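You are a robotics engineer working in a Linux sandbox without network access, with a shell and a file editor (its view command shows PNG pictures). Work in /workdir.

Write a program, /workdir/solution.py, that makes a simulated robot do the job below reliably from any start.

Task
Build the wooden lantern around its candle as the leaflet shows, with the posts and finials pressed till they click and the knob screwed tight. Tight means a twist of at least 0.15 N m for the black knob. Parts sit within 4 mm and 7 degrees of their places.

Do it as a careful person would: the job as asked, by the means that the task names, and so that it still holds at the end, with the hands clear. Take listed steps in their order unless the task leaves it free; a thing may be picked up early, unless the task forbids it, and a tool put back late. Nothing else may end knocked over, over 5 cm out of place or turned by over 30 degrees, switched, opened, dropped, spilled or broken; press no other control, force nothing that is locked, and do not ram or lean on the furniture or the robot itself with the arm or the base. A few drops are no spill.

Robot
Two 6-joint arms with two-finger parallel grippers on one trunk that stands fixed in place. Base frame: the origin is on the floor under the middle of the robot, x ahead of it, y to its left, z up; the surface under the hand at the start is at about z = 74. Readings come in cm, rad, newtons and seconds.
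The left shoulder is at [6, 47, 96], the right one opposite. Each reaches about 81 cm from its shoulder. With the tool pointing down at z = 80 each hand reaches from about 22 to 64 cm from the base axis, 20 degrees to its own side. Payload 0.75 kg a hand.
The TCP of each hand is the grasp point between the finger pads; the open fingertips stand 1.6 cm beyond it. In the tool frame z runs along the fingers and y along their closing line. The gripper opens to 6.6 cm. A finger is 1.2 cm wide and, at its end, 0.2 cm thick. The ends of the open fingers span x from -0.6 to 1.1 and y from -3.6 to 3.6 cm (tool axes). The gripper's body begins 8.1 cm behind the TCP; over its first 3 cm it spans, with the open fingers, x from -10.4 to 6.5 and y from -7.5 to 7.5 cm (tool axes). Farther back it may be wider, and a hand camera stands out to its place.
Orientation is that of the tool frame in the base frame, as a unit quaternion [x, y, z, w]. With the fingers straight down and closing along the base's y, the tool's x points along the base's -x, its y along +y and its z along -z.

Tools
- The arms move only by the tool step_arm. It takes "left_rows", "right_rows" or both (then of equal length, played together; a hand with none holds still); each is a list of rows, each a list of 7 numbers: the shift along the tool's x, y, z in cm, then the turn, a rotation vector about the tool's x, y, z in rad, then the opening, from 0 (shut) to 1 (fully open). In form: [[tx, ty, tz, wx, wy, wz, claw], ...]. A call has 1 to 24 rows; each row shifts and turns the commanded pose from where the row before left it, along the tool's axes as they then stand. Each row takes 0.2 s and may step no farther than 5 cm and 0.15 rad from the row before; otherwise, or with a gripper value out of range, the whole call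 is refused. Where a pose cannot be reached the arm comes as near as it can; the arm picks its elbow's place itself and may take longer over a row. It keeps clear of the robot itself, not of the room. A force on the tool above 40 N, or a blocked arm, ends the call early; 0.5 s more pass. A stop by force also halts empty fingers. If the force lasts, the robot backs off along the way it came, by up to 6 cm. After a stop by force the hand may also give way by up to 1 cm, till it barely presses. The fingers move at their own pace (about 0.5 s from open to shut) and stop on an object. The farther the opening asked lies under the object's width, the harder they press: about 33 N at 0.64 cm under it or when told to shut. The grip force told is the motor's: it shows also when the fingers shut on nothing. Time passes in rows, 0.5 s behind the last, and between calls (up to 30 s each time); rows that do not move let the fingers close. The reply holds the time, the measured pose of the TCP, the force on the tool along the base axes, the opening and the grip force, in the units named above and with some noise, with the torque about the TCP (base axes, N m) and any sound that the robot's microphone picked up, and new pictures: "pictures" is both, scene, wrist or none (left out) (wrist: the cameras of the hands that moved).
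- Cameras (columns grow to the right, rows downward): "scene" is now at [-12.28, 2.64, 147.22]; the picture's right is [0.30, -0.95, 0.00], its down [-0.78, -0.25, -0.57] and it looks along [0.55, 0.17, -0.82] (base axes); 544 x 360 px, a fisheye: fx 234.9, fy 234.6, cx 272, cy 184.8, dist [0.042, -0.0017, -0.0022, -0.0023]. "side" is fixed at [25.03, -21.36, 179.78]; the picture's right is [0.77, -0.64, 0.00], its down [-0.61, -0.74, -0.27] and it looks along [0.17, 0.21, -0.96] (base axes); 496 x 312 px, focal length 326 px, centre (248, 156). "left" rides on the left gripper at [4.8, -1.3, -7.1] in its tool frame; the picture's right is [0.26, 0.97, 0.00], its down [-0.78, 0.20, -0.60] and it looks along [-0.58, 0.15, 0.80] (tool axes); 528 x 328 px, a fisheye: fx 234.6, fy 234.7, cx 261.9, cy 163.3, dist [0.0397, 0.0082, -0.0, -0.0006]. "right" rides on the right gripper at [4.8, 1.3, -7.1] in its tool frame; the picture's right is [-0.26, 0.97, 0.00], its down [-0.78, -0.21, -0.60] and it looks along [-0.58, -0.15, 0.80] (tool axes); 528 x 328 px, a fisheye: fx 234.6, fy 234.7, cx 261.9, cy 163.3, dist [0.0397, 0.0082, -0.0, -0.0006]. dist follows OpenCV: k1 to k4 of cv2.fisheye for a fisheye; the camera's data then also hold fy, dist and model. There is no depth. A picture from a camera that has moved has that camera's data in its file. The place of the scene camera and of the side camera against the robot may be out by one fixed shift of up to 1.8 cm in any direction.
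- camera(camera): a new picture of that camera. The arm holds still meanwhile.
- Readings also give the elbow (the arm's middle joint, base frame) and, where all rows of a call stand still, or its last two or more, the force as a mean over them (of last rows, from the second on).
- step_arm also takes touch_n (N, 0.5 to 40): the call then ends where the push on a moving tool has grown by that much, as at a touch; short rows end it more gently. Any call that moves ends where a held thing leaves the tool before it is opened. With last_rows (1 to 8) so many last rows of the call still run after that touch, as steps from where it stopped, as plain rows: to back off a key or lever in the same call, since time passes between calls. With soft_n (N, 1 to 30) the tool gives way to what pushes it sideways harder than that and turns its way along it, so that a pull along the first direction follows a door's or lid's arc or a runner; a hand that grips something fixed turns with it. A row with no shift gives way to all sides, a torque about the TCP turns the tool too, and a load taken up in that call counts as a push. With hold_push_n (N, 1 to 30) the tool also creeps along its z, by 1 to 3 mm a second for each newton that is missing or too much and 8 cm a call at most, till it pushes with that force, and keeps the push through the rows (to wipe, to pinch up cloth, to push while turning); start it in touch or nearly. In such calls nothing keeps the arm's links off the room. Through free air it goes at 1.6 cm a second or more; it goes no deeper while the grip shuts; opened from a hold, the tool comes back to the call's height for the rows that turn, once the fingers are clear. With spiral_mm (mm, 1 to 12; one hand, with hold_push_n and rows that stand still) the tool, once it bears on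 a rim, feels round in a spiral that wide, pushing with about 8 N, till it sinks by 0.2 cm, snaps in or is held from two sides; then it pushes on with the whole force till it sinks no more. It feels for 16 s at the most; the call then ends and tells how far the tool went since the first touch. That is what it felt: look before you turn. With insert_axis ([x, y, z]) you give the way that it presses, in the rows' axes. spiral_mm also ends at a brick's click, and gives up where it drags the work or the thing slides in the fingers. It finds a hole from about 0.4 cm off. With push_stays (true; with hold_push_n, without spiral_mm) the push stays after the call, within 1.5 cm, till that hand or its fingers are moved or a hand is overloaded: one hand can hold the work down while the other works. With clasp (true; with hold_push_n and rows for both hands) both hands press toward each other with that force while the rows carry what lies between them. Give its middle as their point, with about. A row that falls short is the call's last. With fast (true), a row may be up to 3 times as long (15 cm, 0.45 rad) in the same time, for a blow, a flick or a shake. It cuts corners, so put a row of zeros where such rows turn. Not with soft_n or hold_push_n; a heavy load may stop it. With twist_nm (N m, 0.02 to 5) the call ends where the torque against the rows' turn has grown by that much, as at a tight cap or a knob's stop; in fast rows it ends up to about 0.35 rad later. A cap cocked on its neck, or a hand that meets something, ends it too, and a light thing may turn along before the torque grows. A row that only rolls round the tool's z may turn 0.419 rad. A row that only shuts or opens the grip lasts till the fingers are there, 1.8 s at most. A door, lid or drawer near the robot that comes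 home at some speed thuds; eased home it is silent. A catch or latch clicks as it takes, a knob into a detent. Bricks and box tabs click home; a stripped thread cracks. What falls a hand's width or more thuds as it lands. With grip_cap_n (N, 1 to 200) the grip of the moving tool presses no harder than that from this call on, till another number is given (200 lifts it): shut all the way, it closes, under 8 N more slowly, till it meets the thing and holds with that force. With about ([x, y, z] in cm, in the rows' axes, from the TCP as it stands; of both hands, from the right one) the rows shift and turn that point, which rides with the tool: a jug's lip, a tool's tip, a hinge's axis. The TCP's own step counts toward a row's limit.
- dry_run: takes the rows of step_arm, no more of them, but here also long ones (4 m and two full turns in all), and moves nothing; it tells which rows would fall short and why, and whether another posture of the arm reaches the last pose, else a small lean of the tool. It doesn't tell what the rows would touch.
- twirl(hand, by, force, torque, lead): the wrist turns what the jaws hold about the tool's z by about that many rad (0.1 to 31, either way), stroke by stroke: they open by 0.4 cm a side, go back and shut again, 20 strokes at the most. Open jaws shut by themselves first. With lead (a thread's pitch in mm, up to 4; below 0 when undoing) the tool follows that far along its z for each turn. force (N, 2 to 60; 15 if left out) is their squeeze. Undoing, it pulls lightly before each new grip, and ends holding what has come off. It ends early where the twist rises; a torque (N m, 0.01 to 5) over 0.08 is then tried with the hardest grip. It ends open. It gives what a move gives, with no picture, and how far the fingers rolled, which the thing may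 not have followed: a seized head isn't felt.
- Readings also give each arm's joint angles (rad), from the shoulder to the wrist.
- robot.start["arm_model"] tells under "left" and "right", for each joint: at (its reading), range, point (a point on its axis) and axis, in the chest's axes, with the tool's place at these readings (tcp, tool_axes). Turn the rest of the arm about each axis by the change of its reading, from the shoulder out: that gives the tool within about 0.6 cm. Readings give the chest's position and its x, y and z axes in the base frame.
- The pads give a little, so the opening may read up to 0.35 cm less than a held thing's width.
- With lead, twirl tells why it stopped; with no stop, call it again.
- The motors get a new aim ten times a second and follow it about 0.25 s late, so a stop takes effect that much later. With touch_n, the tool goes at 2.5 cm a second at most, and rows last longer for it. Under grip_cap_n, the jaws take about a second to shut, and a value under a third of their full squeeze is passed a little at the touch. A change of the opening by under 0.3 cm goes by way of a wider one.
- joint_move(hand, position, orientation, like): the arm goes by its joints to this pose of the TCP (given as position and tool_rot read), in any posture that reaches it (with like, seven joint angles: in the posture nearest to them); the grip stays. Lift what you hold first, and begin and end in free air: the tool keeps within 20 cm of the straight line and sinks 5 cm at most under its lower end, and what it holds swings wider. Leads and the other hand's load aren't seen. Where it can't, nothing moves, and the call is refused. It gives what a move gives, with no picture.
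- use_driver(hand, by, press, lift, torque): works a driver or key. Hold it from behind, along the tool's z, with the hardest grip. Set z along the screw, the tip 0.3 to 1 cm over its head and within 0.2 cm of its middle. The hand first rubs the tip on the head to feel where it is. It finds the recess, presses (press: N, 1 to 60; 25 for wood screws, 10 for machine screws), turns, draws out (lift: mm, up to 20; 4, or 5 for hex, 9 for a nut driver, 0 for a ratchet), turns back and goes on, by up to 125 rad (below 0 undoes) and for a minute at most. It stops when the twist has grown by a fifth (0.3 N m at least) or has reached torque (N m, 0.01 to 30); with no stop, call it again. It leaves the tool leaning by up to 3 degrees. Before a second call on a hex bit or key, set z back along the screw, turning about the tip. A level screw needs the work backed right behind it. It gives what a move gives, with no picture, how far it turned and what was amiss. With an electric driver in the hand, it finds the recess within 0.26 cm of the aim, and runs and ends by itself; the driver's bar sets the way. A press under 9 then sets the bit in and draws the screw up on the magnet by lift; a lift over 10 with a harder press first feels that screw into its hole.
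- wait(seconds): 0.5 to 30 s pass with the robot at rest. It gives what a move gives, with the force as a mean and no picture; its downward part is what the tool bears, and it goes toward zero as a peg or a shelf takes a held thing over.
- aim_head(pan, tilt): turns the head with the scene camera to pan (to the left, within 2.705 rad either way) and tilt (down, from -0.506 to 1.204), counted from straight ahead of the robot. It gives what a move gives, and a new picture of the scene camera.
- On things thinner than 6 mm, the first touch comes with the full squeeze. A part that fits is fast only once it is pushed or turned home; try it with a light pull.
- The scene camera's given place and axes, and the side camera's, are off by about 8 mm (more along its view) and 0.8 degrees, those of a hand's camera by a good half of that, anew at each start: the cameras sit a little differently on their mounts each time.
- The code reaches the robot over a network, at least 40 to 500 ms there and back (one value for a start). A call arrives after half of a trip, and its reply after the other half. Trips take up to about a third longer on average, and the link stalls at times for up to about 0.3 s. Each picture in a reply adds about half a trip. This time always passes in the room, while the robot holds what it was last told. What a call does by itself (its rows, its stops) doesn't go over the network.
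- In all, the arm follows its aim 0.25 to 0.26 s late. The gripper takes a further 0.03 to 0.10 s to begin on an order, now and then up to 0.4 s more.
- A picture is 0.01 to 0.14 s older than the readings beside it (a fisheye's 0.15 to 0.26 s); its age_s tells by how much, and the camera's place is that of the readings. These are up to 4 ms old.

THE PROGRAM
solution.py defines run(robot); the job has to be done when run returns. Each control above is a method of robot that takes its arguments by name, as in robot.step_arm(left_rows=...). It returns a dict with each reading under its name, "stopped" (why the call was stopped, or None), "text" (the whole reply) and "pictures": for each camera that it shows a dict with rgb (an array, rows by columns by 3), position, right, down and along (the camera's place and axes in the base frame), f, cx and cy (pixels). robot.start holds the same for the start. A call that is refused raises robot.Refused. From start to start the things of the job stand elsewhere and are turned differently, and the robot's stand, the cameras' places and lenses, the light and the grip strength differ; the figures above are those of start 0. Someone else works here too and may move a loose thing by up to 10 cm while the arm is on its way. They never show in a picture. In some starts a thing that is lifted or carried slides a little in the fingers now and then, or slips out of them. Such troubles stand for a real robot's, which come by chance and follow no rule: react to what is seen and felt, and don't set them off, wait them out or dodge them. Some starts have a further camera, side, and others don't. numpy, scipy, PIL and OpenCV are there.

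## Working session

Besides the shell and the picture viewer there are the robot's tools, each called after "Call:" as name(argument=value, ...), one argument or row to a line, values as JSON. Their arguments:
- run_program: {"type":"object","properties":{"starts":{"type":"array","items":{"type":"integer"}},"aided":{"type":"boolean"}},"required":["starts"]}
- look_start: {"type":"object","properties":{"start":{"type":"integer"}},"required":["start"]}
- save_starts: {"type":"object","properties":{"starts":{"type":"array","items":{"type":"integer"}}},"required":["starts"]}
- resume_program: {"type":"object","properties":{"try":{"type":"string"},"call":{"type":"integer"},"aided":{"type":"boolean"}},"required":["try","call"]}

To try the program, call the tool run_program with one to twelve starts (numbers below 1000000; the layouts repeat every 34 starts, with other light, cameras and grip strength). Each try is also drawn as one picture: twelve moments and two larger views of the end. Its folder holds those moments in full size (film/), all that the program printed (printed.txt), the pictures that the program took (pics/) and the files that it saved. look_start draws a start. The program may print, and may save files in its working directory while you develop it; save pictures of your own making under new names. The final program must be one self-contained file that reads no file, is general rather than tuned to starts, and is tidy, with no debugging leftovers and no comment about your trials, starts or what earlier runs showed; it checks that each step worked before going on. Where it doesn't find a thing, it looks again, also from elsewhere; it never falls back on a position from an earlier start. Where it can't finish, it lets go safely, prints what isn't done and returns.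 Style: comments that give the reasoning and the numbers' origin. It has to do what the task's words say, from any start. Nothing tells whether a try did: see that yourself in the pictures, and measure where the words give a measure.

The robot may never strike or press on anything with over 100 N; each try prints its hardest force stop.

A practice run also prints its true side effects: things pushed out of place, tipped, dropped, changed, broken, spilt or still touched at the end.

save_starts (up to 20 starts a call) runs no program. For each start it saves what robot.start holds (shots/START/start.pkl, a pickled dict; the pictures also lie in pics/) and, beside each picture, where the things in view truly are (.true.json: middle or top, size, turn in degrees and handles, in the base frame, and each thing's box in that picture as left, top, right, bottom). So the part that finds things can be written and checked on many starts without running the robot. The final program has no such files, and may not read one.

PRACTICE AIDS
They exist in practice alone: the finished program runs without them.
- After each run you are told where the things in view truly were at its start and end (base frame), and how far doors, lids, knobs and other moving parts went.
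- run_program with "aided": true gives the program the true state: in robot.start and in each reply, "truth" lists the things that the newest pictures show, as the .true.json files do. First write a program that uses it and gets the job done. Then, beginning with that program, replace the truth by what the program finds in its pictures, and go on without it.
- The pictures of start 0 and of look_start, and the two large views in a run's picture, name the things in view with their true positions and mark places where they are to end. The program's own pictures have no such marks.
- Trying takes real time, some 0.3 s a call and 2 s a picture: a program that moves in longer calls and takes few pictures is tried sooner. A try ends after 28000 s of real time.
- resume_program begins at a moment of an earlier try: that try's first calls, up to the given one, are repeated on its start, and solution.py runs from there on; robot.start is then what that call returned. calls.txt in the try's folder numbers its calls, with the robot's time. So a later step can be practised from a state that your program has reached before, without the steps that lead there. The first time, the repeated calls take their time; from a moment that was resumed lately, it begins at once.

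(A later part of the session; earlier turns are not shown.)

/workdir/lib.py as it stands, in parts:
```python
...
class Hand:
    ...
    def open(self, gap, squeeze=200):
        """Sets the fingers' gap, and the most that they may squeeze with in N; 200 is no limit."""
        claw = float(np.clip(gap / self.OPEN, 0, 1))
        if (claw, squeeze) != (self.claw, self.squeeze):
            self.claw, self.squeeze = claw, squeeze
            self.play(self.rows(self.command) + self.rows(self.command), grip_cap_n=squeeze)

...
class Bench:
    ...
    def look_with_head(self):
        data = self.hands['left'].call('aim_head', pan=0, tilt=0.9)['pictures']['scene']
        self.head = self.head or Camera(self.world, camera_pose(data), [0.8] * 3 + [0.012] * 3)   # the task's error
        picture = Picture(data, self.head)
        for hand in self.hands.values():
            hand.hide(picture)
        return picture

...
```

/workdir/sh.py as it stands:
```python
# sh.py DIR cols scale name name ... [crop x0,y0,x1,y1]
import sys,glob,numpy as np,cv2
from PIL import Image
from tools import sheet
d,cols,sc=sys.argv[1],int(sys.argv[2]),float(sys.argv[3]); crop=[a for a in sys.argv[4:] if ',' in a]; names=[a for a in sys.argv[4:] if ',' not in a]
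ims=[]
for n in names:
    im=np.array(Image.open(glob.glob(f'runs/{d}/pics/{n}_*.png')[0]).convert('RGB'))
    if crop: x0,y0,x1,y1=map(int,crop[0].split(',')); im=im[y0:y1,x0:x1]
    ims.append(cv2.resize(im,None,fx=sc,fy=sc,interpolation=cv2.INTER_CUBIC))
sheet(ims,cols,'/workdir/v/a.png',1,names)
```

```bash
cd /workdir; sed -n 150,450p src/c_vision.py
```

```text
            paint[rows] = self.picture.sample(self.picture.paint[int(colour)], line[rows]) / 255
        inner, outer = np.maximum(paint[:, :-9], paint[:, 2:-7]), paint[:, 9:]
        before, middle, after = sharp[:, 2:-4], sharp[:, 3:-3], sharp[:, 4:-2]
        where = (steps[:-9] + steps[9:]) / 2
        contrast = np.maximum(inner - outer, 0)
        if reach > 9:   # from afar only the border of the colour can be told from other edges
            fits = contrast * self.rim[:, None]
        else:
            fits = np.where(self.rim[:, None], (inner + contrast) / 2, np.maximum(inner, outer) / 2)
        peak = (middle >= before) & (middle > after) & (middle > 0.3) & (fits > 0.12)
        score = peak * np.sqrt(middle) * fits * np.exp(-0.5 * (where / (0.6 * reach)) ** 2)
        best = np.arange(self.count), score.argmax(1)
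        bend = np.minimum(before[best] - 2 * middle[best] + after[best], -1e-6)
        offset = where[best[1]] + stride * np.clip((before[best] - after[best]) / bend / 2, -1, 1)
        self.found = self.spots + offset[:, None] * self.across
        self.hit = score[best] > 0
        if self.thing.kind != 'fingers':
            self.hit &= self.picture.has(self.picture.free, self.found)

    def evidence(self):
        """The normal equations for the step of the thing against the camera."""
        miss = ((self.found - self.spots) * self.across).sum(1)
        self.share = (self.worth * self.hit * (abs(miss) < 1.1)).sum() / self.worth.sum()
        noise = max(0.5, self.reach / 5)
        weight = self.worth * self.hit / (1 + (miss / (2 * noise)) ** 2) ** 2 / noise ** 2
        # Blur and glare swell or shrink an outline by about 0.3 px; a seventh unknown takes that up.
        lever = np.c_[self.lever, self.rim]
        H, g = lever.T @ (lever * weight[:, None]), lever.T @ (weight * miss)
        swell = H[:6, 6] / (H[6, 6] + 1 / 0.3 ** 2)
        H, g = H[:6, :6] - np.outer(swell, H[6, :6]), g[:6] - swell * g[6]
        # However many points agree, no picture fixes a thing better than to a third of a pixel.
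        distance = norm(self.thing.middle() - self.picture.T[:3, 3])
        limit = max(0.015, 0.6 * noise * distance / self.picture.focus[0])
        damping = np.eye(6) + H * np.repeat([limit, limit / self.thing.shape.radius], 3) ** 2
        return np.linalg.solve(damping, H), np.linalg.solve(damping, g)

    def misfit(self, T):
        """How far off the edges remain on average, in cm, when the thing is shifted from T to where it fits best."""
        worst = 0.12   # an edge that is farther off counts as missing
        if self.count < 10:
            return worst
        for reach in (6, 4, 2.5, 2.5):
            self.project(T)
            self.search(reach)
            H, g = self.evidence()
            T = shifted(T, np.linalg.solve(H[:3, :3] + np.eye(3) / 0.4 ** 2, g[:3]))
        self.project(T)
        self.search(4)
        miss = ((self.found - self.spots) * self.across).sum(1)[self.hit]
        miss = abs(miss - np.median(miss)) if len(miss) else miss   # blur swells the whole outline alike
        scale = norm(self.picture.T[:3, 3] - T[:3, 3]) / self.picture.focus[0]
        return worst - np.maximum(worst - scale * miss, 0).sum() / self.count


def agreement(sights, least=1e-9):
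    """The share of all the edges sought, or of the least that were due, that were found in their places."""
    return sum(s.share * s.worth.sum() for s in sights) / max(sum(s.worth.sum() for s in sights), least)


# ---------------------------------------------------------------- the estimate of where everything is

class Frame:
    """A pose under a parent frame, with six unknowns in the estimate that nudge it."""

    def __init__(self, world, T, doubt, parent=None):
        self.world, self.unknowns = world, world.allot(6)
        self.put(T, doubt, parent)

    def put(self, T, doubt, parent=None):
        self.nominal, self.parent = T, parent
        self.world.forget(self.unknowns, doubt)

    def loosen(self, doubt, about=None):
        """Adds doubt; that of the turn may be about another point of the parent frame."""
        lever = np.eye(6)
        if about is not None:
            lever[:3, 3:] = skew(about - self.local()[:3, 3])
        self.world.P[self.unknowns, self.unknowns] += lever @ np.diag(np.square(doubt)) @ lever.T

    def local(self):
        return nudged(self.nominal, self.world.x[self.unknowns])

    def pose(self):
        return self.local() if self.parent is None else self.parent.pose() @ self.local()

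    def lever(self, point):
        """How the unknowns shift and turn a point that rides on this frame."""
        if self.parent is None:
            lever, axes = np.zeros((6, len(self.world.x))), np.eye(3)
        else:
            lever, axes = self.parent.lever(point), self.parent.pose()[:3, :3]
        lever[:3, self.unknowns] = np.hstack([axes, skew(self.pose()[:3, 3] - point) @ axes])
        lever[3:, self.unknowns] = np.hstack([np.zeros((3, 3)), axes])
        return lever

    def under(self, frame):
        return self.parent is not None and (self.parent is frame or self.parent.under(frame))


class Camera(Frame):
    def __init__(self, world, T, doubt, parent=None):
        super().__init__(world, T, doubt, parent)
        self.greys = []   # the table's colour in each of its pictures


class Thing(Frame):
    def __init__(self, world, kind, T, doubt, parent=None):
        super().__init__(world, T, doubt, parent)
        self.kind, self.shape = kind, SHAPES.get(kind)

    def middle(self):
        return carry(self.pose(), self.shape.middle)


class Wrist:
    """Where a hand truly is, given its motors' readings q.

    The task says that a hand lies some millimetres and up to 6 degrees off its readings. That is
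    modelled as a zero error of each joint, a sag of the three loaded joints, a shift and tip of
    the arm's foot, and a small remainder that wanders as the arm moves.
    """
    DOUBT = np.array([0.02, 0.012, 0.012, 0.04, 0.04, 0.04] + [0.012] * 3 + [0.5, 0.5, 0.7, 0.005, 0.005])
    WANDER = np.array([0.07] * 3 + [0.0025] * 3)
    parent = None

    def __init__(self, world, side, q):
        self.world, self.side, self.q = world, side, q
        self.errors, self.rest = world.allot(14), world.allot(6)
        world.forget(self.errors, self.DOUBT)
        world.forget(self.rest, self.WANDER)
        self.known = None, None

    def read(self, q):
        moved = step_to(linkage(self.side, q)[0], linkage(self.side, self.q)[0])
        kept = 0.9 * np.exp(-norm(moved[:3]) / 15 - norm(moved[3:]))
        self.q = q
        x, P = self.world.x, self.world.P
        x[self.rest] *= kept
        P[self.rest] *= kept
        P[:, self.rest] *= kept
        P[self.rest, self.rest] += (1 - kept ** 2) * np.diag(self.WANDER ** 2)

    def _model(self, q):
        errors = self.world.x[self.errors]
        load = np.diag(loads(self.side, q))[:, [1, 2, 4]]
        T, points, axes = linkage(self.side, q + errors[:6] + load @ errors[6:9])
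        foot = pose(SHOULDER[self.side] + errors[9:12], turn([*errors[12:], 0])) @ pose(-SHOULDER[self.side])
        return nudged(foot @ T, self.world.x[self.rest]), points, axes, load

    def _now(self):
        key = self.q.tobytes() + self.world.x[self.errors.start:self.rest.stop].tobytes()
        if key != self.known[0]:
            self.known = key, self._model(self.q)
        return self.known[1]

    def pose(self, q=None):
        return (self._now() if q is None else self._model(q))[0]

    def lever(self, point):
        T, points, axes, load = self._now()
        joints = np.vstack([cross(axes, point - points).T, axes.T])

        def rigid(origin):
            return np.block([[np.eye(3), skew(origin - point)], [np.zeros((3, 3)), np.eye(3)]])

        lever = np.zeros((6, len(self.world.x)))
        lever[:, self.errors] = np.hstack([joints, joints @ load, rigid(SHOULDER[self.side])[:, :5]])
        lever[:, self.rest] = rigid(T[:3, 3])
        return lever

    def under(self, frame):
        return False


class World:
    """A Kalman filter over the errors of arms and cameras and the poses of all things."""
    # The farthest, in pixels, that a thing's edges are sought: large plain things can be followed
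    # from far off, small ones would be mistaken for their neighbours.
    REACH = {'tray': 48, 'base': 40, 'fingers': 40, 'roof': 12, 'post': 7, 'panel': 7, 'rack': 7, 'sticks': 7}

    def __init__(self):
        self.x, self.P, self.things = np.zeros(0), np.zeros((0, 0)), []

    def allot(self, count):
        self.x, self.P = np.pad(self.x, (0, count)), np.pad(self.P, (0, count))
        return slice(len(self.x) - count, len(self.x))

    def forget(self, unknowns, doubt):
        self.x[unknowns] = self.P[unknowns] = self.P[:, unknowns] = 0
        self.P[unknowns, unknowns] = np.diag(np.square(doubt))

    def add(self, kind, T, doubt, parent=None):
        self.things.append(Thing(self, kind, T, doubt, parent))
        return self.things[-1]

    def of(self, *kinds):
        return [thing for thing in self.things if thing.kind in kinds]

    def sight(self, picture, thing):
        others = [(other.shape, other.pose()) for other in self.things if other is not thing]
        return Sight(picture, thing, thing.pose(), [] if thing.kind == 'fingers' else others)

    def study(self, picture, things, tries=2):
        """Improves the estimate from one picture; returns each thing's Sight.

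        A fit that finds few edges may have caught the wrong ones. It is then repeated with more
        doubt about the camera's pose, and from other likely turns of it; the best fit counts.
        """
        start, P, camera = self.x.copy(), self.P, picture.camera
        slack = camera.parent.rest if camera.parent else camera.unknowns
        wider = P.copy()
        wider[slack, slack] += np.diag((4 * Wrist.WANDER) ** 2)
        lever = camera.lever(picture.T[:3, 3])[3:]
        kicks = 1.3 * np.linalg.solve(np.linalg.cholesky(lever @ wider @ lever.T), lever @ wider)
        fits = []
        for k, kick in enumerate([0, 0, *kicks, *-kicks][:tries]):
            self.x, self.P = start + kick, wider if k else P
            fitted, sights = self._fit(picture, things, start)
            fits.append((agreement(sights.values()) - 0.08 * (k > 0), -k, self.x, fitted, sights))
            if fits[-1][0] > 0.68:
                break
        share, _, x, fitted, sights = max(fits)
        self.x, self.P = (start, P) if tries > 2 and share < 0.35 else (x, fitted)
        picture.T = camera.pose()
        return sights

    def anchor(self, picture, things):
        """Fits the pose of a hand's earlier picture to what has been learnt since. That teaches nothing else."""
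        wrist = picture.camera.parent
        kept = self.x, self.P, wrist.q
        self.x, self.P, wrist.q = self.x.copy(), np.zeros_like(self.P), picture.q
        self.forget(wrist.rest, 2 * Wrist.WANDER)
        self.study(picture, things)
        self.x, self.P, wrist.q = kept

    def trace(self, picture, thing, slips, least=1e-9):
        """Follows a thing that may have slipped by a mix of three steps; returns the best fit's share and unknowns."""
        start, P = self.x, self.P
        family = [other for other in self.things if other is thing or other.under(thing)]
        self.P = np.zeros_like(P)
        self.P[thing.unknowns, thing.unknowns] = 0.3 * slips.T @ slips + np.diag(spread(0.02, 0.02, 0.003, 0.003) ** 2)
        fits = []
        for mix in sorted(itertools.product((0, -1, 1), repeat=3), key=norm):
            self.x = start.copy()
            self.x[thing.unknowns] += mix @ slips
            sights = self._fit(picture, family, self.x.copy())[1]
            fits.append((agreement(sights.values(), least) - 0.02 * norm(mix), self.x[thing.unknowns].tolist()))
            if fits[-1][0] > 0.75:
                break
        self.x, self.P = start, P
        return max(fits)

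    def _fit(self, picture, things, start):
        """Fits the things' edges, from far to near."""
        camera, P = picture.camera, self.P
        picture.T = camera.pose()
        placed = {thing: (thing.shape, thing.pose()) for thing in self.things}
        sights, doubted = {}, set()
        for attempt in range(8):
            used, wide = [], False
            for thing in things:
                old = sights.get(thing)
                if old is None or (old.reach or 99) > 6:   # what is hidden changes with larger steps
                    others = [entry for other, entry in placed.items() if thing.kind != 'fingers' and other is not thing]
                    sights[thing] = Sight(picture, thing, thing.pose(), others)
                sight = sights[thing]
                if sight.count < 6 or thing in doubted:
                    sight.reach = 2.5
                    continue
                sight.project(thing.pose())
                lever = thing.lever(thing.middle()) - camera.lever(thing.middle())
                reach, limit = sight.doubt(lever @ P @ lever.T), self.REACH.get(thing.kind, 12)
                if reach > 1.5 * limit and attempt < 3:
                    wide = True
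                    continue
                last = old.reach if old is not None and old.reach else None
                sight.search(float(np.clip(reach, 2.5, limit) if last is None else max(2.5, np.clip(reach, last / 2.2, last / 1.4))))
                wide |= sight.reach > 2.5
                used.append((sight, lever))
            if not used:
                continue
            levers = np.vstack([lever for _, lever in used])
            spread_out = levers @ self.P
            for _ in range(3):
                H, g = zip(*(sight.evidence() for sight, _ in used))
                H = block_diag(*H)
                gain = np.linalg.solve((np.eye(len(H)) + H @ spread_out @ levers.T).T, spread_out).T
                self.x = start + gain @ (np.concatenate(g) + H @ levers @ (self.x - start))
                picture.T = camera.pose()
                for sight, _ in used:
                    sight.project(sight.thing.pose())
            P = self.P - gain @ H @ spread_out
            placed = {thing: (thing.shape, thing.pose()) for thing in self.things}
            # A thing whose edges are mostly missing is not where it was thought; it must not pull at the rest.
            missing = {sight.thing for sight, _ in used if sight.reach <= 2.5 and sight.share < 0.3}
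            doubted |= missing
            if not wide and not missing:
                break
        if not used:
            self.x, P = start, self.P
        return (P + P.T) / 2, sights
```

```bash
cd /workdir; awk '$2>1080 && $2<1210' runs/028_start163/calls.txt | awk '{printf "%s:%d:%s ", $1,$2,substr($4,1,3)}'; echo; cat > pn.py <<'E'
# pn.py DIR a b: picture numbers of camera calls a..b
import sys,glob,os
d=sys.argv[1]; calls=[l.split() for l in open(f'runs/{d}/calls.txt')]
use=[int(c[0]) for c in calls if c[3] in('camera','aim_head')]
F=sorted(glob.glob(f'runs/{d}/pics/*.png'),key=lambda f:int(os.path.basename(f).split('_')[0]))
M=dict(zip(use[::-1],F[::-1]))
print(' '.join(f'{k}={os.path.basename(M[k])[:-4].replace("_left","l").replace("_right","r")}' for k in sorted(M) if int(sys.argv[2])<=k<=int(sys.argv[3])))
E
python pn.py 028_start163 630 765
```

```text
633:1081:ste 634:1082:ste 635:1084:ste 636:1084:cam 637:1090:ste 638:1092:ste 639:1092:cam 640:1092:cam 641:1095:ste 642:1095:cam 643:1096:cam 644:1098:ste 645:1099:ste 646:1101:ste 647:1102:ste 648:1102:cam 649:1103:cam 650:1104:ste 651:1106:ste 652:1108:ste 653:1108:cam 654:1108:cam 655:1115:ste 656:1120:ste 657:1126:ste 658:1128:ste 659:1128:cam 660:1130:ste 661:1132:ste 662:1133:cam 663:1135:ste 664:1135:cam 665:1137:ste 666:1139:ste 667:1141:ste 668:1141:cam 669:1147:ste 670:1153:ste 671:1155:ste 672:1156:cam 673:1156:cam 674:1159:ste 675:1159:cam 676:1159:cam 677:1162:ste 678:1162:cam 679:1162:cam 680:1165:ste 681:1165:cam 682:1166:cam 683:1169:ste 684:1169:cam 685:1169:cam 686:1175:ste 687:1177:ste 688:1177:cam 689:1178:cam 690:1184:ste 691:1184:cam 692:1184:cam 693:1187:ste 694:1188:cam 695:1188:cam 696:1194:ste 697:1197:ste 698:1197:cam 699:1197:cam 700:1204:ste 701:1204:cam 702:1204:cam 
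630=684l 632=686l 636=690l 639=693l 640=694r 642=697l 643=698r 648=703l 649=704r 653=708l 654=709r 659=714l 662=717l 664=719l 668=723l 672=728l 673=729r 675=731l 676=732r 678=734l 679=735r 681=737l 682=738r 684=740l 685=741r 688=744l 689=745r 691=747l 692=748r 694=750l 695=751r 698=754l 699=755r 701=757l 702=758r 704=760l 705=761r 707=764l 708=765r 711=768l 712=769r 714=771l 715=772r 719=776l 720=777r 723=780l 724=781r 726=783l 727=784r 729=786l 730=787r 733=790l 734=791r 736=794l 737=795r 740=798l 741=799r 745=803l 746=804r 748=806l 759=817l 760=818l 762=820l 765=823l
```

```bash
cd /workdir; python sh.py 028_start163 3 1.0 723 728 729 740 741 744 745 750 751 768 769 803 804 806 817
```

```text
(no output)
```

View /workdir/v/a.png

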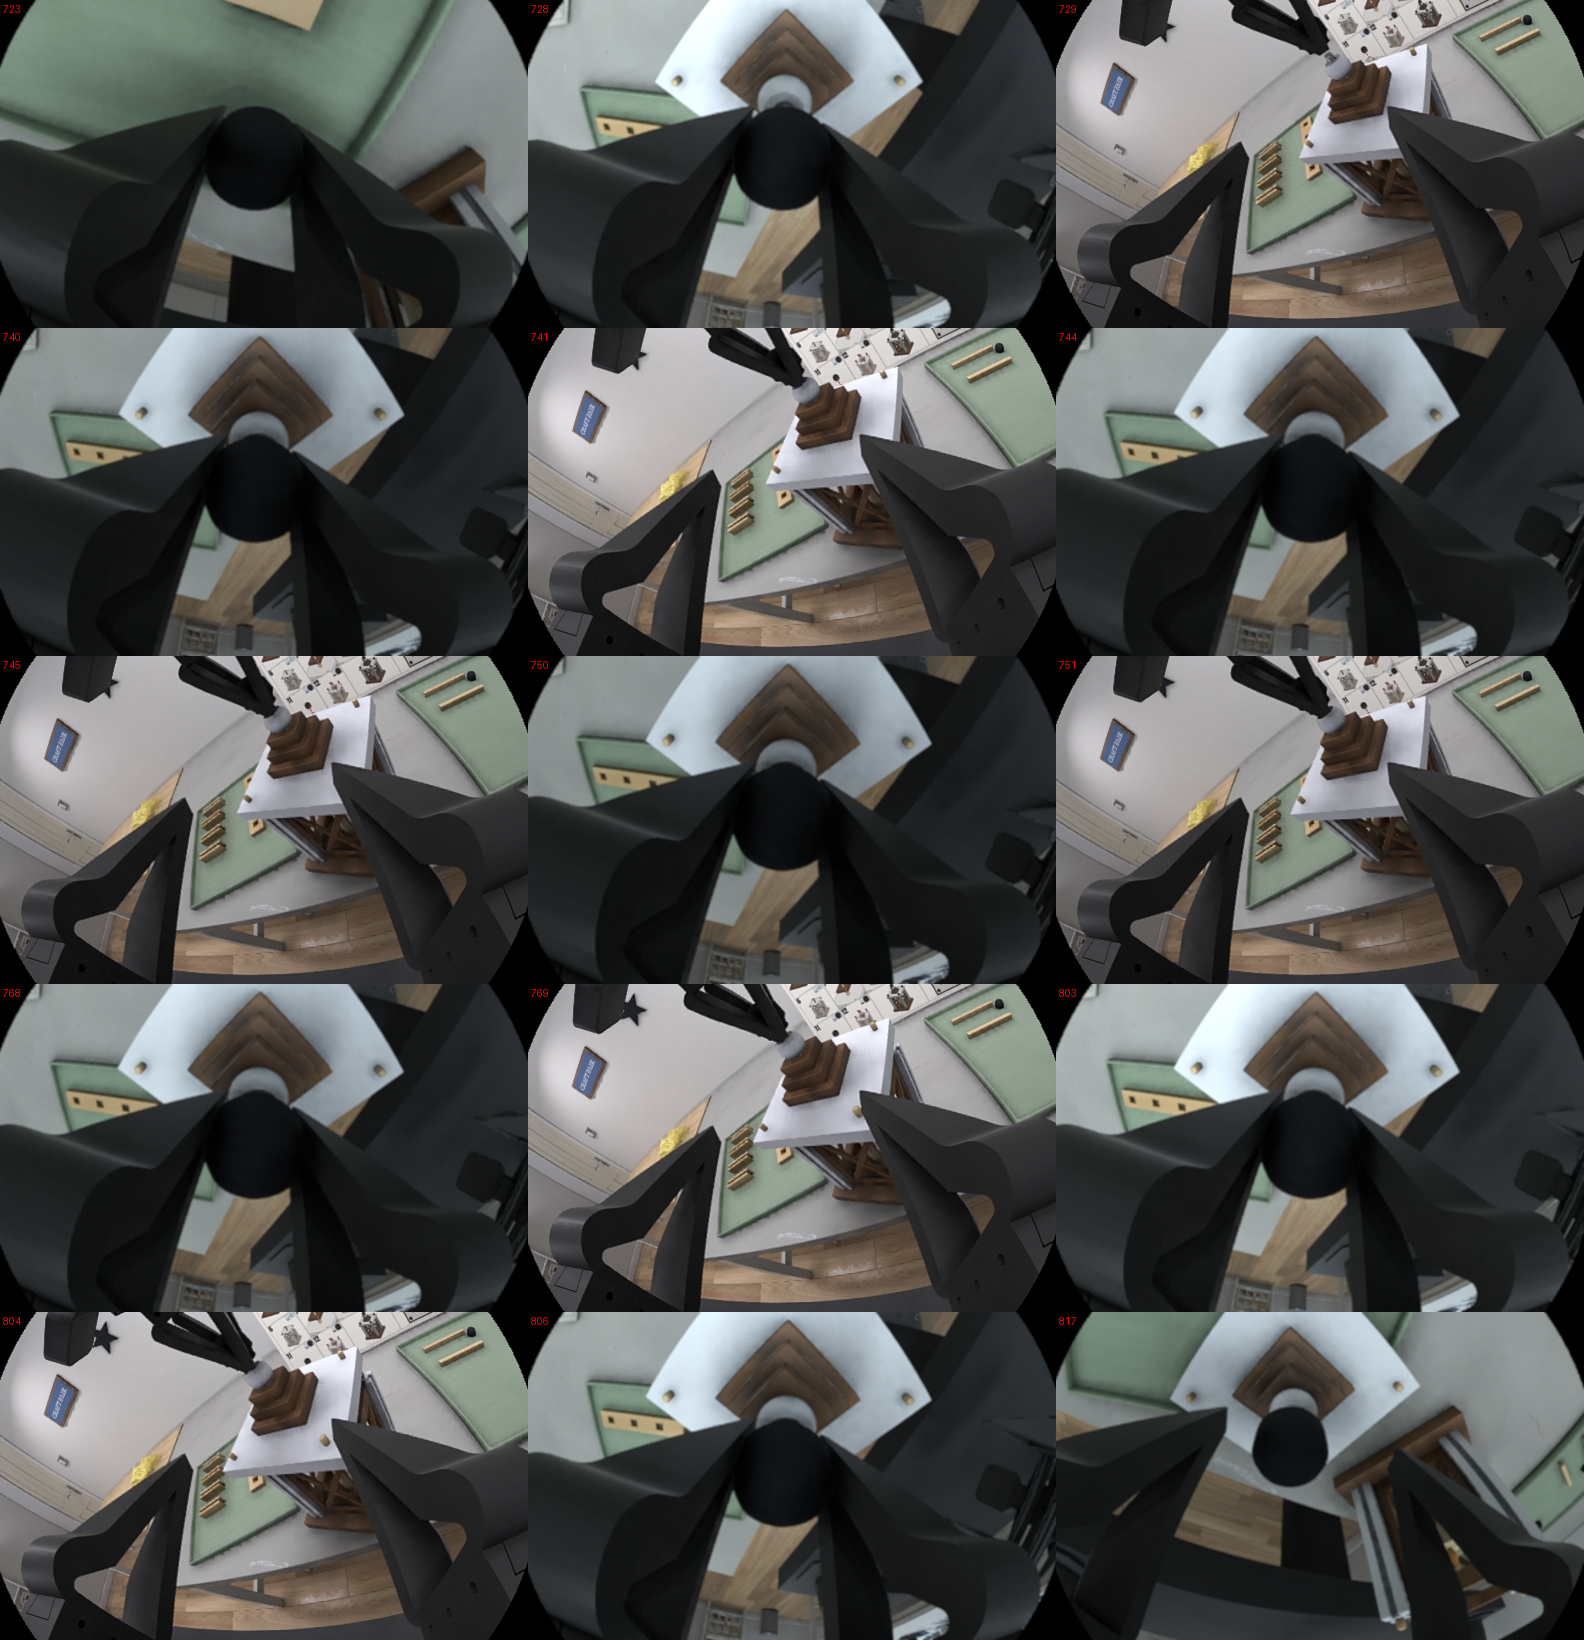

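```bash
cd /workdir; python sh.py 028_start163 4 1.6 731 734 737 740 732 735 738 741 160,0,400,200; for f in runs/*/log.txt; do n=$(grep -c "X .*held thing left" $f); if [ $n -gt 0 ]; then echo "$f $n"; grep -E " plan |X .*held thing left" $f | grep -B1 "held thing left" | grep -v "^--" | cut -c1-230 | sed 's/Trouble(.the //; s/the commanded pose is now the measured one//' | awk '/ plan /{print "   ",$1,$2,$4,$5,$6} / X /{print "      ",$0}' | cut -c1-220; fi; done; ls runs | wc -l; ls runs/*/log.txt | wc -l
```

```text
runs/021_start51/log.txt 1
    [41 92s] large block right
       [53 130s]  X  step right arm was stopped: stopped in row 10 (right hand): the held thing left the tool; ') < step step add transfer put travel follow play
runs/021_start52/log.txt 1
    [57 144s] large block right
       [68 174s]  X  step right arm was stopped: stopped in row 7 (right hand): the held thing left the tool; ') < step step add transfer lift follow play
runs/022_start68/log.txt 1
    [815 1674s] knob left cost
       [963 2031s]  X  new left arm was stopped: stopped in row 7 (left hand): the held thing left the tool; ') < step add transfer put screw roll follow play
runs/022_start76/log.txt 2
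    [701 1366s] knob left cost
       [896 1768s]  X  new left arm was stopped: stopped in row 24 (left hand): the held thing left the tool; ') < step add transfer put screw roll follow play
    [900 1773s] knob left cost
       [915 1812s]  X  new left arm was stopped: stopped in row 14 (left hand): the held thing left the tool; ') < step add transfer put screw roll follow play
runs/022_start77/log.txt 2
    [771 1447s] knob left cost
       [877 1718s]  X  new left arm was stopped: stopped in row 15 (left hand): the held thing left the tool; ') < step add transfer put screw roll follow play
    [881 1724s] knob left cost
       [896 1754s]  X  new left arm was stopped: stopped in row 17 (left hand): the held thing left the tool; ') < step add transfer put screw roll follow play
runs/022_start78/log.txt 1
    [773 1420s] knob left cost
       [915 1730s]  X  new left arm was stopped: stopped in row 12 (left hand): the held thing left the tool; ') < step add transfer put screw roll follow play
runs/023_start87/log.txt 1
    [557 1237s] roof right cost
       [572 1281s]  X  new right arm was stopped: stopped in row 10 (right hand): the held thing left the tool; ') < step add carry_out transfer put travel follow play
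runs/025_start100/log.txt 1
    [311 412s] finial right tilt
       [373 481s] X right arm was stopped: stopped in row 6 (right hand): the held thing left the tool; ')
runs/026_start124/log.txt 1
    [790 1651s] medium block left
       [816 1773s]  X  recover left arm was stopped: stopped in row 6 (left hand): the held thing left the tool; ') < recover put_back put travel follow play
runs/026_start132/log.txt 2
    [478 994s] roof right cost
       [492 1028s]  X  new right arm was stopped: stopped in row 10 (right hand): the held thing left the tool; ') < step add carry_out transfer put travel follow play
    [955 1955s] finial right cost
       [976 2007s]  X  new right arm was stopped: stopped in row 10 (right hand): the held thing left the tool; ') < step add carry_out transfer put insert enter hover play
154
119
```

View /workdir/v/a.png

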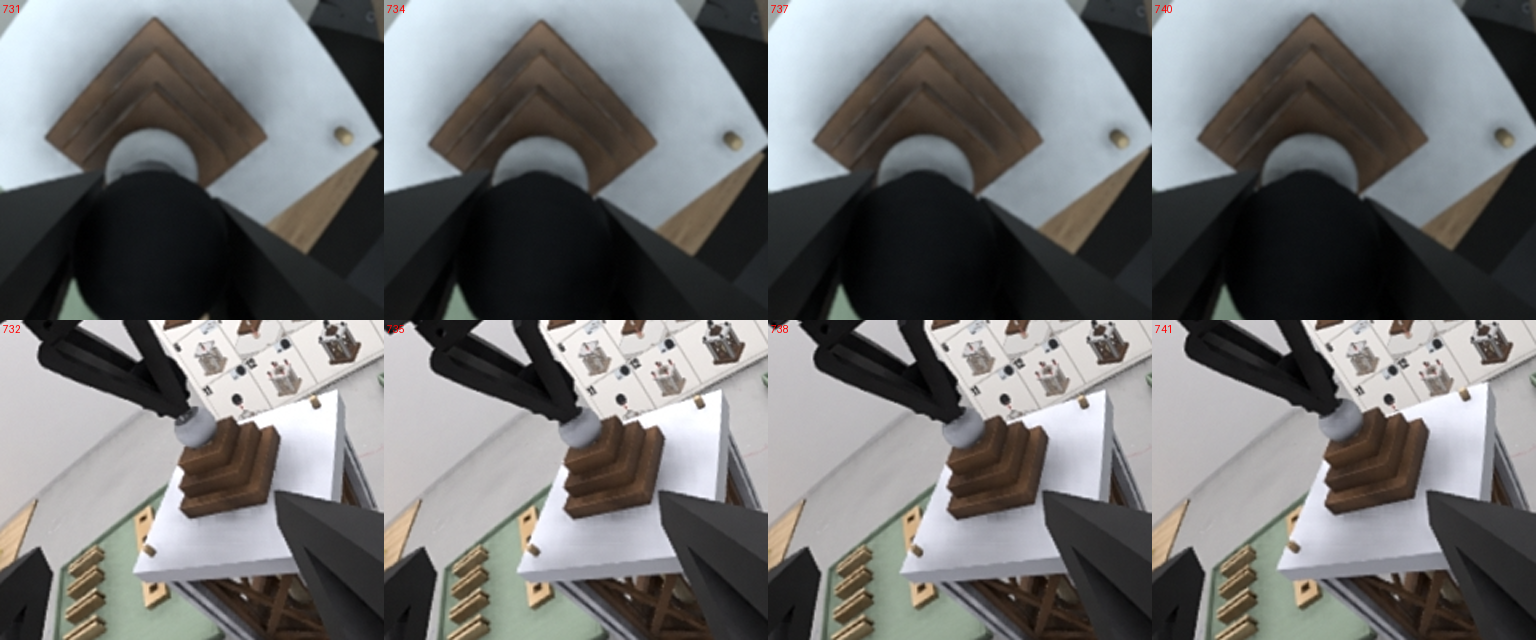

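```bash
cd /workdir; sed -n 140,330p src/h_plan.py; cat src/d_finding.py; grep -n "def on_side" -A8 src/*.py;  grep -n "def lies" -A4 src/*.py
```

```text
class Plan:
    """One hand takes a part, which is turned by spin and may be leant first, and puts it in a seat."""

    def __init__(self, hand, part, grip, lean, spin, seat, goal, openings):
        self.hand, self.part, self.grip, self.lean, self.seat, self.openings = hand, part, grip, lean, seat, openings
        self.hold, self.goal = spin @ grip.hold, goal @ inverse(spin)

    def grasp(self):
        return self.part.pose() @ self.lean @ self.hold


class Stop:
    """A place on a part's way, and what each hand and grip costs there.

    At first only reach is counted. Room for the hand is slow to check, and is left till a grip is wanted.
    """

    def __init__(self, seat, hands, room, leans=(0.0,)):
        self.seat, self.room, grips = seat, room, grips_for(seat.kind)
        spins = [spin for spin in turns(GRIPS[seat.kind][3]) if abs((seat.pose() @ spin)[2, 1]) < 0.4]   # the pads close about level
        self.variants = [(pose(R=turn([lean, 0, 0])), spin) for lean in leans for spin in spins]
        self.poses = np.array([seat.pose() @ lean @ spin for lean, spin in self.variants])
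        fingers = self.poses @ np.array([grip.hold for grip in grips])[:, None]
        raised = pose((seat.gates[0] + headroom(seat.kind)) * UP) @ fingers
        if seat.gates[0] > 5:
            fingers[..., 2, 3] += [[grip.short] for grip in grips]
        back = fingers @ pose(-back_off(seat.kind) * UP)
        self.ends, self.chosen = (fingers, back), {}
        postures = np.concatenate([hand.posture(np.array([fingers, raised, back])) for hand in hands], 1)
        strains = strain(postures)
        self.options = strains[0] + strains[1:].mean(0) + np.repeat(15 * np.abs(leans), len(spins))
        if seat.screwed:   # strokes need a tool that is upright or nearly, and the first should be a long one
            self.options += np.tile([[40 * grip.tilt if 0 <= grip.tilt < 0.11 else np.inf] for grip in grips], (len(hands), 1))
            self.options += ramp(postures[0, ..., 5], -2.4, 2.6)
        self.costs = self.options.min(1)

    def within(self, room):
        """The same stop among other things."""
        stop = copy.copy(self)
        stop.room, stop.chosen, stop.costs = room, {}, self.options.min(1)
        return stop

    def settle(self, grip):
        """Adds the want of room to this grip's cost, and chooses the part's turn. Tells whether that was new."""
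        if grip in self.chosen:
            return False
        kind, best = self.seat.kind, (np.inf, None)
        fingers, back = (poses[grip % len(poses)] for poses in self.ends)
        for k in np.argsort(self.options[grip]):
            if self.options[grip, k] >= best[0]:
                break
            way = np.linspace(fingers[k], back[k], int(back_off(kind) / 3) + 1)
            for cramped in (False, True):
                gap = min(self.room.gap(T, bulk_round(kind, cramped), upward=4) for T in way)
                cost = self.options[grip, k] + 3 * ramp(-gap, -1.5, -0.1) ** 2 + 2 * cramped + 20 * max(0.1 - gap, 0)
                if gap > -0.1 and cost < best[0]:
                    best = cost, (k, cramped)
                if not -0.6 < gap < 0.1:
                    break
        self.costs[grip], self.chosen[grip] = best
        return True


class Planner:
    """Chooses hands, grips and places for the things of a bench. Costs are in the units of strain."""
    PAUSE = 3.0   # what setting a part down on the way costs

    def __init__(self, bench):
        self.bench, self.hands = bench, list(bench.hands.values())

    def plan(self, part, seat, later=None, taken=None, via=None):
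        """The first move of the easiest way to the seat; the part may be set down twice, to change hands or grips.

        Looking ahead, later is what will stand about when its turn comes, and till then the part
        must keep off what is taken. The plan is None if the part can stay where it is.
        """
        kind, room = part.kind, Room(self.bench.placed([part]))
        later = room if later is None else Room(later)
        # A panel can lean in its rack's slot, which brings the farthest one within reach.
        leans = [0, -0.1, 0.1, -0.17, 0.17] if kind == 'panel' and part.parent else [0]
        now, prices = [Stop(Seat(kind, None, part.pose(), [1.3]), self.hands, room, leans)], [0.0]
        end = Stop(seat, self.hands, later)
        for wider in (False, True):
            for price, T in () if not wider or part.parent else self.spots(part, room) if via is None else via:
                now.append(Stop(Seat(kind, None, T), self.hands, room))
                prices.append(self.PAUSE + price)
            last = now if later is room else [stop.within(later) for stop in now]
            free = [taken is None or self.clear_of(kind, stop.seat.pose(), taken) for stop in now]
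            # Looking ahead, a part that has no way on from anywhere is at least put out of the way.
            cost, legs = self.cheapest(now, last, end, np.array(prices), np.where(free, 0, np.inf), np.inf if later is room else 30)
            if cost < self.PAUSE + 1:
                break
        if not np.isfinite(cost):
            raise Trouble(f'no hand can bring the {kind} to its place')
        if not legs or legs[0][2] is end and later is not room:
            return None
        start, grip, stop = legs[0]
        hand, number = divmod(grip, len(grips_for(kind)))
        (first, tight), (second, tighter) = start.chosen[grip], stop.chosen[grip]
        return Plan(self.hands[hand], part, grips_for(kind)[number], *start.variants[first], stop.seat, stop.poses[second],
                    (opening(kind, tight), opening(kind, tighter)))

    def cheapest(self, now, last, end, prices, stays, limit):
        """The cost and the legs of the cheapest way from the first stop to the end. A leg is a stop, a grip and a stop."""
        grips = np.tile([grip.cost for grip in grips_for(end.seat.kind)], len(self.hands))
        while True:
            here, there = (np.array([stop.costs for stop in stops]) for stops in (now, last))
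            onward = there + grips + end.costs
            lying, ways, best = np.where(np.arange(len(now)), np.inf, 0), [[]] * len(now), (np.inf, [])
            for _ in range(3):
                totals = lying + stays + np.minimum(onward.min(1), limit)
                k = totals.argmin()
                if totals[k] < best[0]:
                    best = totals[k], ways[k] + [(last[k], onward[k].argmin(), end)] * bool(onward[k].min() < limit)
                held = lying[:, None] + here + grips
                sources, put = held.argmin(0), held.min(0) + here + prices[:, None]
                ways = [ways[sources[grip]] + [(now[sources[grip]], grip, stop)] for stop, grip in zip(now, put.argmin(1))]
                lying = put.min(1)
            if not any([stop.settle(grip) for start, grip, goal in best[1] for stop in (start, goal)]):
                return best

    def spots(self, part, room):
        """Free poses for a part on the table or in a tray, each with a price for being cramped or far."""
        finder, ground, options = self.bench.finder, footprint(part.kind), []
        right, left = sorted(tray.pose()[1, 3] for tray in self.bench.world.of('tray'))
        for place in np.mgrid[22:64:1.5, right - 30:left + 20:1.5, TABLE:TABLE + 1].reshape(3, -1).T:
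            place[2] = finder.floor_at(place)
            for yaw in (0, np.pi / 6, np.pi / 3)[:1 if GRIPS[part.kind][3] > 4 else 3]:
                T = upright(place, yaw)
                gap = room.gap(T, ground, upward=100) if finder.on_table(carry(T, ground[:, :3]), 2).all() else 0
                if gap > 1.0:
                    options.append((norm(place - part.pose()[:3, 3]) / 25 + max(4.5 - gap, 0) ** 2 / 4, yaw, T))
        kept = {}
        for price, yaw, T in sorted(options, key=lambda option: -option[0]):   # the best of each 4.5 cm square
            kept[(yaw, *T[:2, 3] // 4.5)] = price, T
        headings = QUARTERS if lies(part.pose()) else ()   # what lies may be stood up, or laid down another way round
        return [*kept.values(), *((price, on_side(T[:3, 3], heading)) for price, T in kept.values() for heading in headings)]

    @staticmethod
    def slide(start, site):
        """The base's poses as it slides to the site; it turns only once it is clear of where it stood."""
        step = step_to(site, start)
        return [nudged(start, step * np.repeat([share, ramp(share, 0.3, 1)], 3)) for share in np.linspace(0, 1, 14)]

    def effort(self, sites):
        """What it costs to build at each of the sites, by reach alone."""
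        total = np.zeros(len(sites))
        # A part that its own side's hand cannot put in has to change hands. A panel cannot, as it does not stand.
        for kind, own, change in (('post', 0, 15), ('panel', 0, 100), ('roof', 1, 12), ('large block', 1, 5), ('knob', 0, 4), ('finial', 1, 3)):
            grips = [grip for grip in grips_for(kind) if (0 <= grip.tilt < 0.11 if kind == 'knob' else round(10 * grip.tilt) % 2 == 0 <= grip.tilt)]
            spins = turns(min(GRIPS[kind][3], 8))
            holds = np.array([spin @ grip.hold for grip in grips for spin in spins])
            costs = np.repeat([grip.cost + 40 * grip.tilt * (kind == 'knob') for grip in grips], len(spins))
            for seat in seats_for(kind, Seat('base', None, pose())):
                poses = sites[:, None] @ (shifted(seat.pose(), max(seat.gates[0] + 1.7, 3.5) * UP) @ holds)
                by_hand = [(1.5 * strain(hand.posture(poses)) + costs).min(1) for hand in self.hands]
                total += np.minimum(by_hand[own], by_hand[1 - own] + change).clip(max=200) * (3 if 'block' in kind else 1)
        return total

    def site(self, base):
        """Where to build: the base starts too far out for an upright tool, which the knob needs."""
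        finder, loose, start = self.bench.finder, self.bench.world.of(*LOOSE), base.pose()
        room, ground = Room(self.bench.placed([base] + loose)), footprint('base')
        least = min(0.8, room.gap(start, ground, upward=100) - 0.1)
        places = [place for place in np.mgrid[26:50:1.0, -20:20:1.0, TABLE:TABLE + 1].reshape(3, -1).T
                  if finder.on_table(place, 7.5) and not finder.on_table(place, 20)
                  and room.gap(pose(place), np.array([[0, 0, TRAY_FLOOR + 0.1, 0]]), upward=100) > 4.9]
        sites = [upright(place, yaw_of(start) + yaw) for place in places for yaw in np.arange(-5, 5) * np.pi / 20]
        # No press on a post may tip the base over the table's edge.
        sites = np.array([T for T in sites if finder.on_table(carry(T, [(x, y, 0) for x, y in CORNERS]), 2.5).all()
                          and room.gap(T, ground[abs(ground[:, :2]).max(1) > 7], upward=100) > 0.8] + [start])
        costs, best = self.effort(sites) + self.PAUSE * (np.arange(len(sites)) < len(sites) - 1), (np.inf, None)
        for k in np.argsort(costs):
            if costs[k] >= best[0]:
                break
            way = self.slide(start, sites[k])
            swept = Room([(base.shape, T) for T in way[::2] + way[-1:]])
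            cost = costs[k] + max(3 - room.gap(sites[k], ground, upward=100), 0) ** 2
            cost += sum(self.PAUSE + 5 * (part.kind == 'roof') for part in loose if not self.clear_of(part.kind, part.pose(), swept))
            if cost < best[0] and all(room.gap(T, ground, upward=100) > least for T in way):
                best = cost, sites[k]
        if best[1] is None:
            raise Trouble('there is no room to build')
        return best[1]

    @staticmethod
    def clear_of(kind, T, room):
        return room.gap(upright([*T[:2, 3], TABLE], yaw_of(T)), footprint(kind), upward=100) > 1.0


# ---------------------------------------------------------------- finding things

LOOSE = ['dish', 'candle', 'roof', *BLOCK_WIDTHS, 'bead', 'knob'] + ['finial'] * 4   # the parts that have no rack


def box_corners(middle, half):
    return middle + half * np.array(list(itertools.product((-1, 1), repeat=3)))


def on_side(place, heading):
    """The pose of a finial that lies with its middle over the place and its dome towards the heading."""
    half = SHAPES['finial'].half
    return upright(place, heading) @ pose((-half[2], 0, half[0]), about_y(np.pi / 2))


def lies(T):
    return T[2, 2] < 0.5


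class Finder:
    """Finds things in pictures whose poses are known: by colour in a view from above, then by edges."""
    # For each kind: its colour, the height at which it is widest, that width, and whether it is round.
    LOOKS = {'tray': (GREEN, 1.0, TRAY_SIZE, False), 'base': (BROWN, 1.6, (14.5, 14.5), False),
             'roof': (WHITE, 2.8, (13.2, 13.2), False), 'candle': (CREAM, 5.0, (4.4, 4.4), True),
             'dish': (BROWN, 1.3, (5.8, 5.8), True), 'bead': (WHITE, 1.9, (2.1, 2.1), True),
             'knob': (BLACK, 1.8, (3.0, 3.0), True), 'finial': (BLACK, 1.2, (1.8, 1.8), True),
             **{name: (BROWN, 1.1, (wide, wide), False) for name, wide in BLOCK_WIDTHS.items()}}
    AREA = np.array([[14.0, -78.0], [92.0, 70.0]])   # all of the table that either arm can reach
    GLIMPSE = 0.02   # the weight of the faintest view that counts in full; one from 30 cm above has 1

    def __init__(self, world):
        self.world = world
        self.probe = Thing(world, None, pose(), np.zeros(6))   # stands in for a guess while it is tested
        self.front = None   # the table's front edge, as x = front[0] + front[1] * y

    def floor_at(self, place):
        """The height of what a thing would stand on here."""
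        for tray in self.world.of('tray'):
            if (abs(carry(inverse(tray.pose()), place)[:2]) < np.array(TRAY_SIZE) / 2).all():
                return TABLE + TRAY_FLOOR
        return TABLE

    def on_table(self, places, margin=0.0):
        return places[..., 0] > self.front[0] + self.front[1] * places[..., 1] + margin

    def from_above(self, pictures, colour, height, cell, known=()):
        """The colour on a level plane and how well each cell was seen, leaving out what known things hide."""
        x, y = (np.arange(low, high, cell) for low, high in self.AREA.T)
        grid = np.stack(np.meshgrid(x, y, [TABLE + height], indexing='ij'), -1)[:, :, 0]
        total, weight = np.zeros(grid.shape[:2], np.float32), np.zeros(grid.shape[:2], np.float32)
        coarse = grid[::4, ::4]   # the projection is smooth, so every fourth cell is enough
        index = np.mgrid[:len(x), :len(y)].astype(np.float32) / 4
        for picture in pictures:
            free = picture.free.copy()
            for thing in known:
                for block in thing.shape.blocks:
                    picture.blot(free, carry(thing.pose(), box_corners(*block)), 1)
            way = picture.T[:3, 3] - coarse
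            sharpness = np.maximum(way[..., 2], 0) ** 4 / norm(way) ** 6 * 30 ** 2   # near and steep counts most
            maps = np.dstack([picture.pixels(coarse), sharpness]).astype(np.float32)
            u, v, sharpness = cv2.split(cv2.remap(maps, index[1], index[0], cv2.INTER_LINEAR, borderMode=cv2.BORDER_REPLICATE))
            seen = sharpness * cv2.remap(free, u, v, cv2.INTER_NEAREST)
            total += seen * cv2.remap(picture.paint[colour], u, v, cv2.INTER_LINEAR) / 255
            weight += seen
        return grid, total / (weight + 1e-6), weight

    def find_front_edge(self, pictures):
        """The table begins where the brown floor and the robot's black stand end."""
        grid, brown, weight = self.from_above(pictures, BROWN, 0, 0.5)
        seen = ramp(weight, 0, self.GLIMPSE)
        off = (brown + self.from_above(pictures, BLACK, 0, 0.5)[1] > 0.5) * seen
        on = seen - off
        split = (np.cumsum(off - 1.5 * on, 0)[:70]).argmax(0)
        columns = np.flatnonzero((abs(grid[0, :, 1]) < 45) & (split > 0) & (seen[split + 3, np.arange(len(split))] > 0.9))
        x, y = grid[split[columns], columns, 0] + 0.25, grid[0, columns, 1]
        lines = [(np.median(x - slope * y), slope) for slope in np.arange(-0.3, 0.3, 0.01)]
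        self.front = min(lines, key=lambda line: np.minimum(abs(x - line[0] - line[1] * y), 1.5).sum())

    def find_leaflet(self, picture):
        """The leaflet is the one leaning sheet that is full of print and has plain wall around it."""
        light = picture.tones[..., 0].astype(np.float32)
        printed = cv2.morphologyEx(light, cv2.MORPH_BLACKHAT, np.ones((7, 7))) > 0.15 * cv2.dilate(light, np.ones((7, 7)))
        printed = cv2.blur(cv2.morphologyEx(printed.astype(np.float32), cv2.MORPH_CLOSE, np.ones((9, 9))), (3, 3))
        wide, high = SHAPES['leaflet'].half[1], SHAPES['leaflet'].height
        sheet = [(0, y, z) for y in np.linspace(2 - wide, wide - 2, 10) for z in np.linspace(2, high - 2, 8)]
        around = [(0, y, z) for y in (-wide - 0.5, wide + 0.5) for z in np.linspace(8, high, 10)]
        around += [(0, y, high + 1) for y in np.linspace(-wide, wide, 12)]
        places = np.mgrid[52:84:0.7, -25:25:0.7, TABLE:TABLE + 1].reshape(3, -1).T
        options = []
        for yaw in np.arange(-0.3, 0.31, 0.05):
            R = about_z(yaw) @ about_y(LEAFLET_LEAN)
            inside, outside = (picture.sample(printed, picture.pixels(places[:, None] + np.array(points) @ R.T)).mean(1)
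                               for points in (sheet, around))
            options.append(((inside - outside).max(), pose(places[(inside - outside).argmax()], R)))
        return self.world.add('leaflet', max(options, key=lambda option: option[0])[1], spread(1.0, 0.01, 0.01, 0.04))

    def guesses(self, kind, pictures, count, known):
        """The poses at which the kind's colour fills its outline and stops there, best first."""
        colour, height, size, is_round = self.LOOKS[kind]
        cell = max(0.25, size[0] / 24)
        grid, paint, weight = self.from_above(pictures, colour, height, cell, known)
        seen, band = ramp(weight, 0, self.GLIMPSE), max(0.7, size[0] / 10)
        half = int((norm(size) / 2 + band) / cell) + 1
        cells = np.mgrid[-half:half + 1, -half:half + 1].transpose(1, 2, 0) * cell
        yaws = [0] if is_round else np.radians(np.arange(-30, 31, 5) if kind == 'tray' else np.arange(-45, 45, 10))
        scores = []
        for yaw in yaws:
            beyond = norm(cells) - size[0] / 2 if is_round else (abs(cells @ about_z(yaw)[:2, :2]) - np.array(size) / 2).max(-1)
            means = []
            for kernel, doubt in (((beyond < 0) & (beyond > -2 * band), 0.25), ((beyond > 0) & (beyond < band), 0.05)):
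                kernel = (kernel / kernel.sum()).astype(np.float32)
                means.append(cv2.filter2D(paint * seen, -1, kernel) / (cv2.filter2D(seen, -1, kernel) * (1 - doubt) + doubt))
            scores.append(means[0] - means[1])
        best = np.max(scores, 0)
        if self.front is not None:
            best *= self.on_table(grid)
        found = []
        for _ in range(count):
            i, j = np.unravel_index(best.argmax(), best.shape)
            if best[i, j] < 0.2:
                break
            place = grid[i, j] * [1, 1, 0]
            floor = TABLE if kind in ('tray', 'base') else TABLE + 1.4 if kind == 'roof' else self.floor_at(place)
            found.append((float(best[i, j]), upright(place + floor * UP, yaws[np.argmax([score[i, j] for score in scores])])))
            best[norm(grid[..., :2] - place[:2]) < 0.7 * size[1]] = 0
        return found

    def settle(self, thing, pictures, doubt):
        """Fits one thing to its four best pictures; returns the share of its edges found, and how many were sought."""
        start, prior, middle = thing.pose(), np.diag(np.asarray(doubt, float) ** -2), thing.middle()
        others = [(other.shape, other.pose()) for other in self.world.things if other is not thing]
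        sights = []
        for picture in sorted(pictures, key=lambda picture: norm(picture.T[:3, 3] - middle)):
            if len(sights) < 4 and picture.has(picture.free, picture.pixels(middle)):
                sights += [sight for sight in [Sight(picture, thing, start, others)] if sight.count >= 10]
        for reach in (16, 12, 8, 5, 3.5, 2.5)[2 * (thing.shape.height < 5):] if sights else ():
            for sight in sights:
                sight.project(thing.pose())
                sight.search(reach)
            to_middle = np.block([[np.eye(3), skew(thing.pose()[:3, 3] - thing.middle())], [np.zeros((3, 3)), np.eye(3)]])
            H, g = (sum(terms) for terms in zip(*(sight.evidence() for sight in sights)))
            step = np.linalg.solve(to_middle.T @ H @ to_middle + prior, to_middle.T @ g + prior @ step_to(start, thing.pose()))
            thing.put(nudged(thing.pose(), step), doubt)
        return agreement(sights), sum(sight.worth.sum() for sight in sights)

    def tumbled(self, finial, pictures):
        """Tells whether a finial stands or lies otherwise than was thought, and if so corrects its pose.

        From afar it is a black blob either way; near pictures tell by the exact run of its outline.
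        """
        place = finial.middle() * [1, 1, 0]
        place[2] = self.floor_at(place)
        others = [(other.shape, other.pose()) for other in self.world.things if other is not finial]
        poses = [finial.pose(), pose(place)] + [on_side(place, heading) for heading in np.arange(24) * np.pi / 12]
        misfits = np.array([sum(Sight(picture, finial, T, others).misfit(T) for picture in pictures) for T in poses])
        best = misfits.argmin()
        if misfits[best] > 0.8 * misfits[0] or poses[best][:3, 2] @ poses[0][:3, 2] > 0.9:
            return False
        finial.put(poses[best], spread(0.25, 0.02, 0.003, 0.2))
        return True

    def obstacles(self):
        return [thing for thing in self.world.things if thing.kind not in ('tray', 'wall', 'stand')]

    def coverage(self, pictures):
        """Places all over the table, and how well the pictures show what may lie there."""
        grid, _, weight = self.from_above(pictures, BLACK, 1.0, 1.5, self.obstacles())
        return grid, weight

    def find(self, kinds, pictures):
        """Adds to the world those of the kinds that show in the pictures, the clearest first."""
        kinds, found = list(kinds), []
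        for group in (('roof', 'candle'), tuple(self.LOOKS)):   # tall things hide small ones
            options, known = [], self.obstacles()
            for kind in sorted(set(kinds) & set(group)):
                self.probe.kind, self.probe.shape = kind, SHAPES[kind]
                for score, T in self.guesses(kind, pictures, kinds.count(kind) + 3, known):
                    self.probe.put(T, self.doubt(kind, 0.6))
                    share, worth = self.settle(self.probe, pictures, self.doubt(kind, 0.6))
                    options.append((share * worth / (worth + 4) + 0.5 * score, kind, self.probe.pose()))
            for merit, kind, T in sorted(options, key=lambda option: -option[0]):
                taken = any(self.clash(kind, T, thing) for thing in self.world.of('base', *LOOSE) if thing.parent is None)
                if merit > 0.7 and kind in kinds and not taken:
                    found.append(self.world.add(kind, T, self.doubt(kind, 0.25)))
                    kinds.remove(kind)
        return found

    @staticmethod
    def clash(kind, T, thing):
        """Whether a find lies where a known thing does. A block that is partly under the roof cannot be told by its size."""
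        shape = SHAPES[kind]
        if thing.kind == 'roof':
            corners = carry(inverse(thing.pose()) @ T, box_corners(shape.middle, shape.half))
            return kind in BLOCK_WIDTHS and abs(corners[:, :2]).max(1).min() < thing.shape.half[0] - 0.5
        return norm(T[:2, 3] - thing.pose()[:2, 3]) < 0.8 * max(thing.shape.half[0], shape.half[0])

    @staticmethod
    def doubt(kind, shift):
        """Loose parts stand flat, but the roof may lie askew on a rim or on other parts."""
        return spread(shift, shift, shift / 5, shift / 4) if kind == 'roof' else spread(shift, 0.02, 0.003, shift / 3)
src/d_finding.py:12:def on_side(place, heading):
src/d_finding.py-13-    """The pose of a finial that lies with its middle over the place and its dome towards the heading."""
src/d_finding.py-14-    half = SHAPES['finial'].half
src/d_finding.py-15-    return upright(place, heading) @ pose((-half[2], 0, half[0]), about_y(np.pi / 2))
src/d_finding.py-16-
src/d_finding.py-17-
src/d_finding.py-18-def lies(T):
src/d_finding.py-19-    return T[2, 2] < 0.5
src/d_finding.py-20-
src/d_finding.py:18:def lies(T):
src/d_finding.py-19-    return T[2, 2] < 0.5
src/d_finding.py-20-
src/d_finding.py-21-
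src/d_finding.py-22-class Finder:
```

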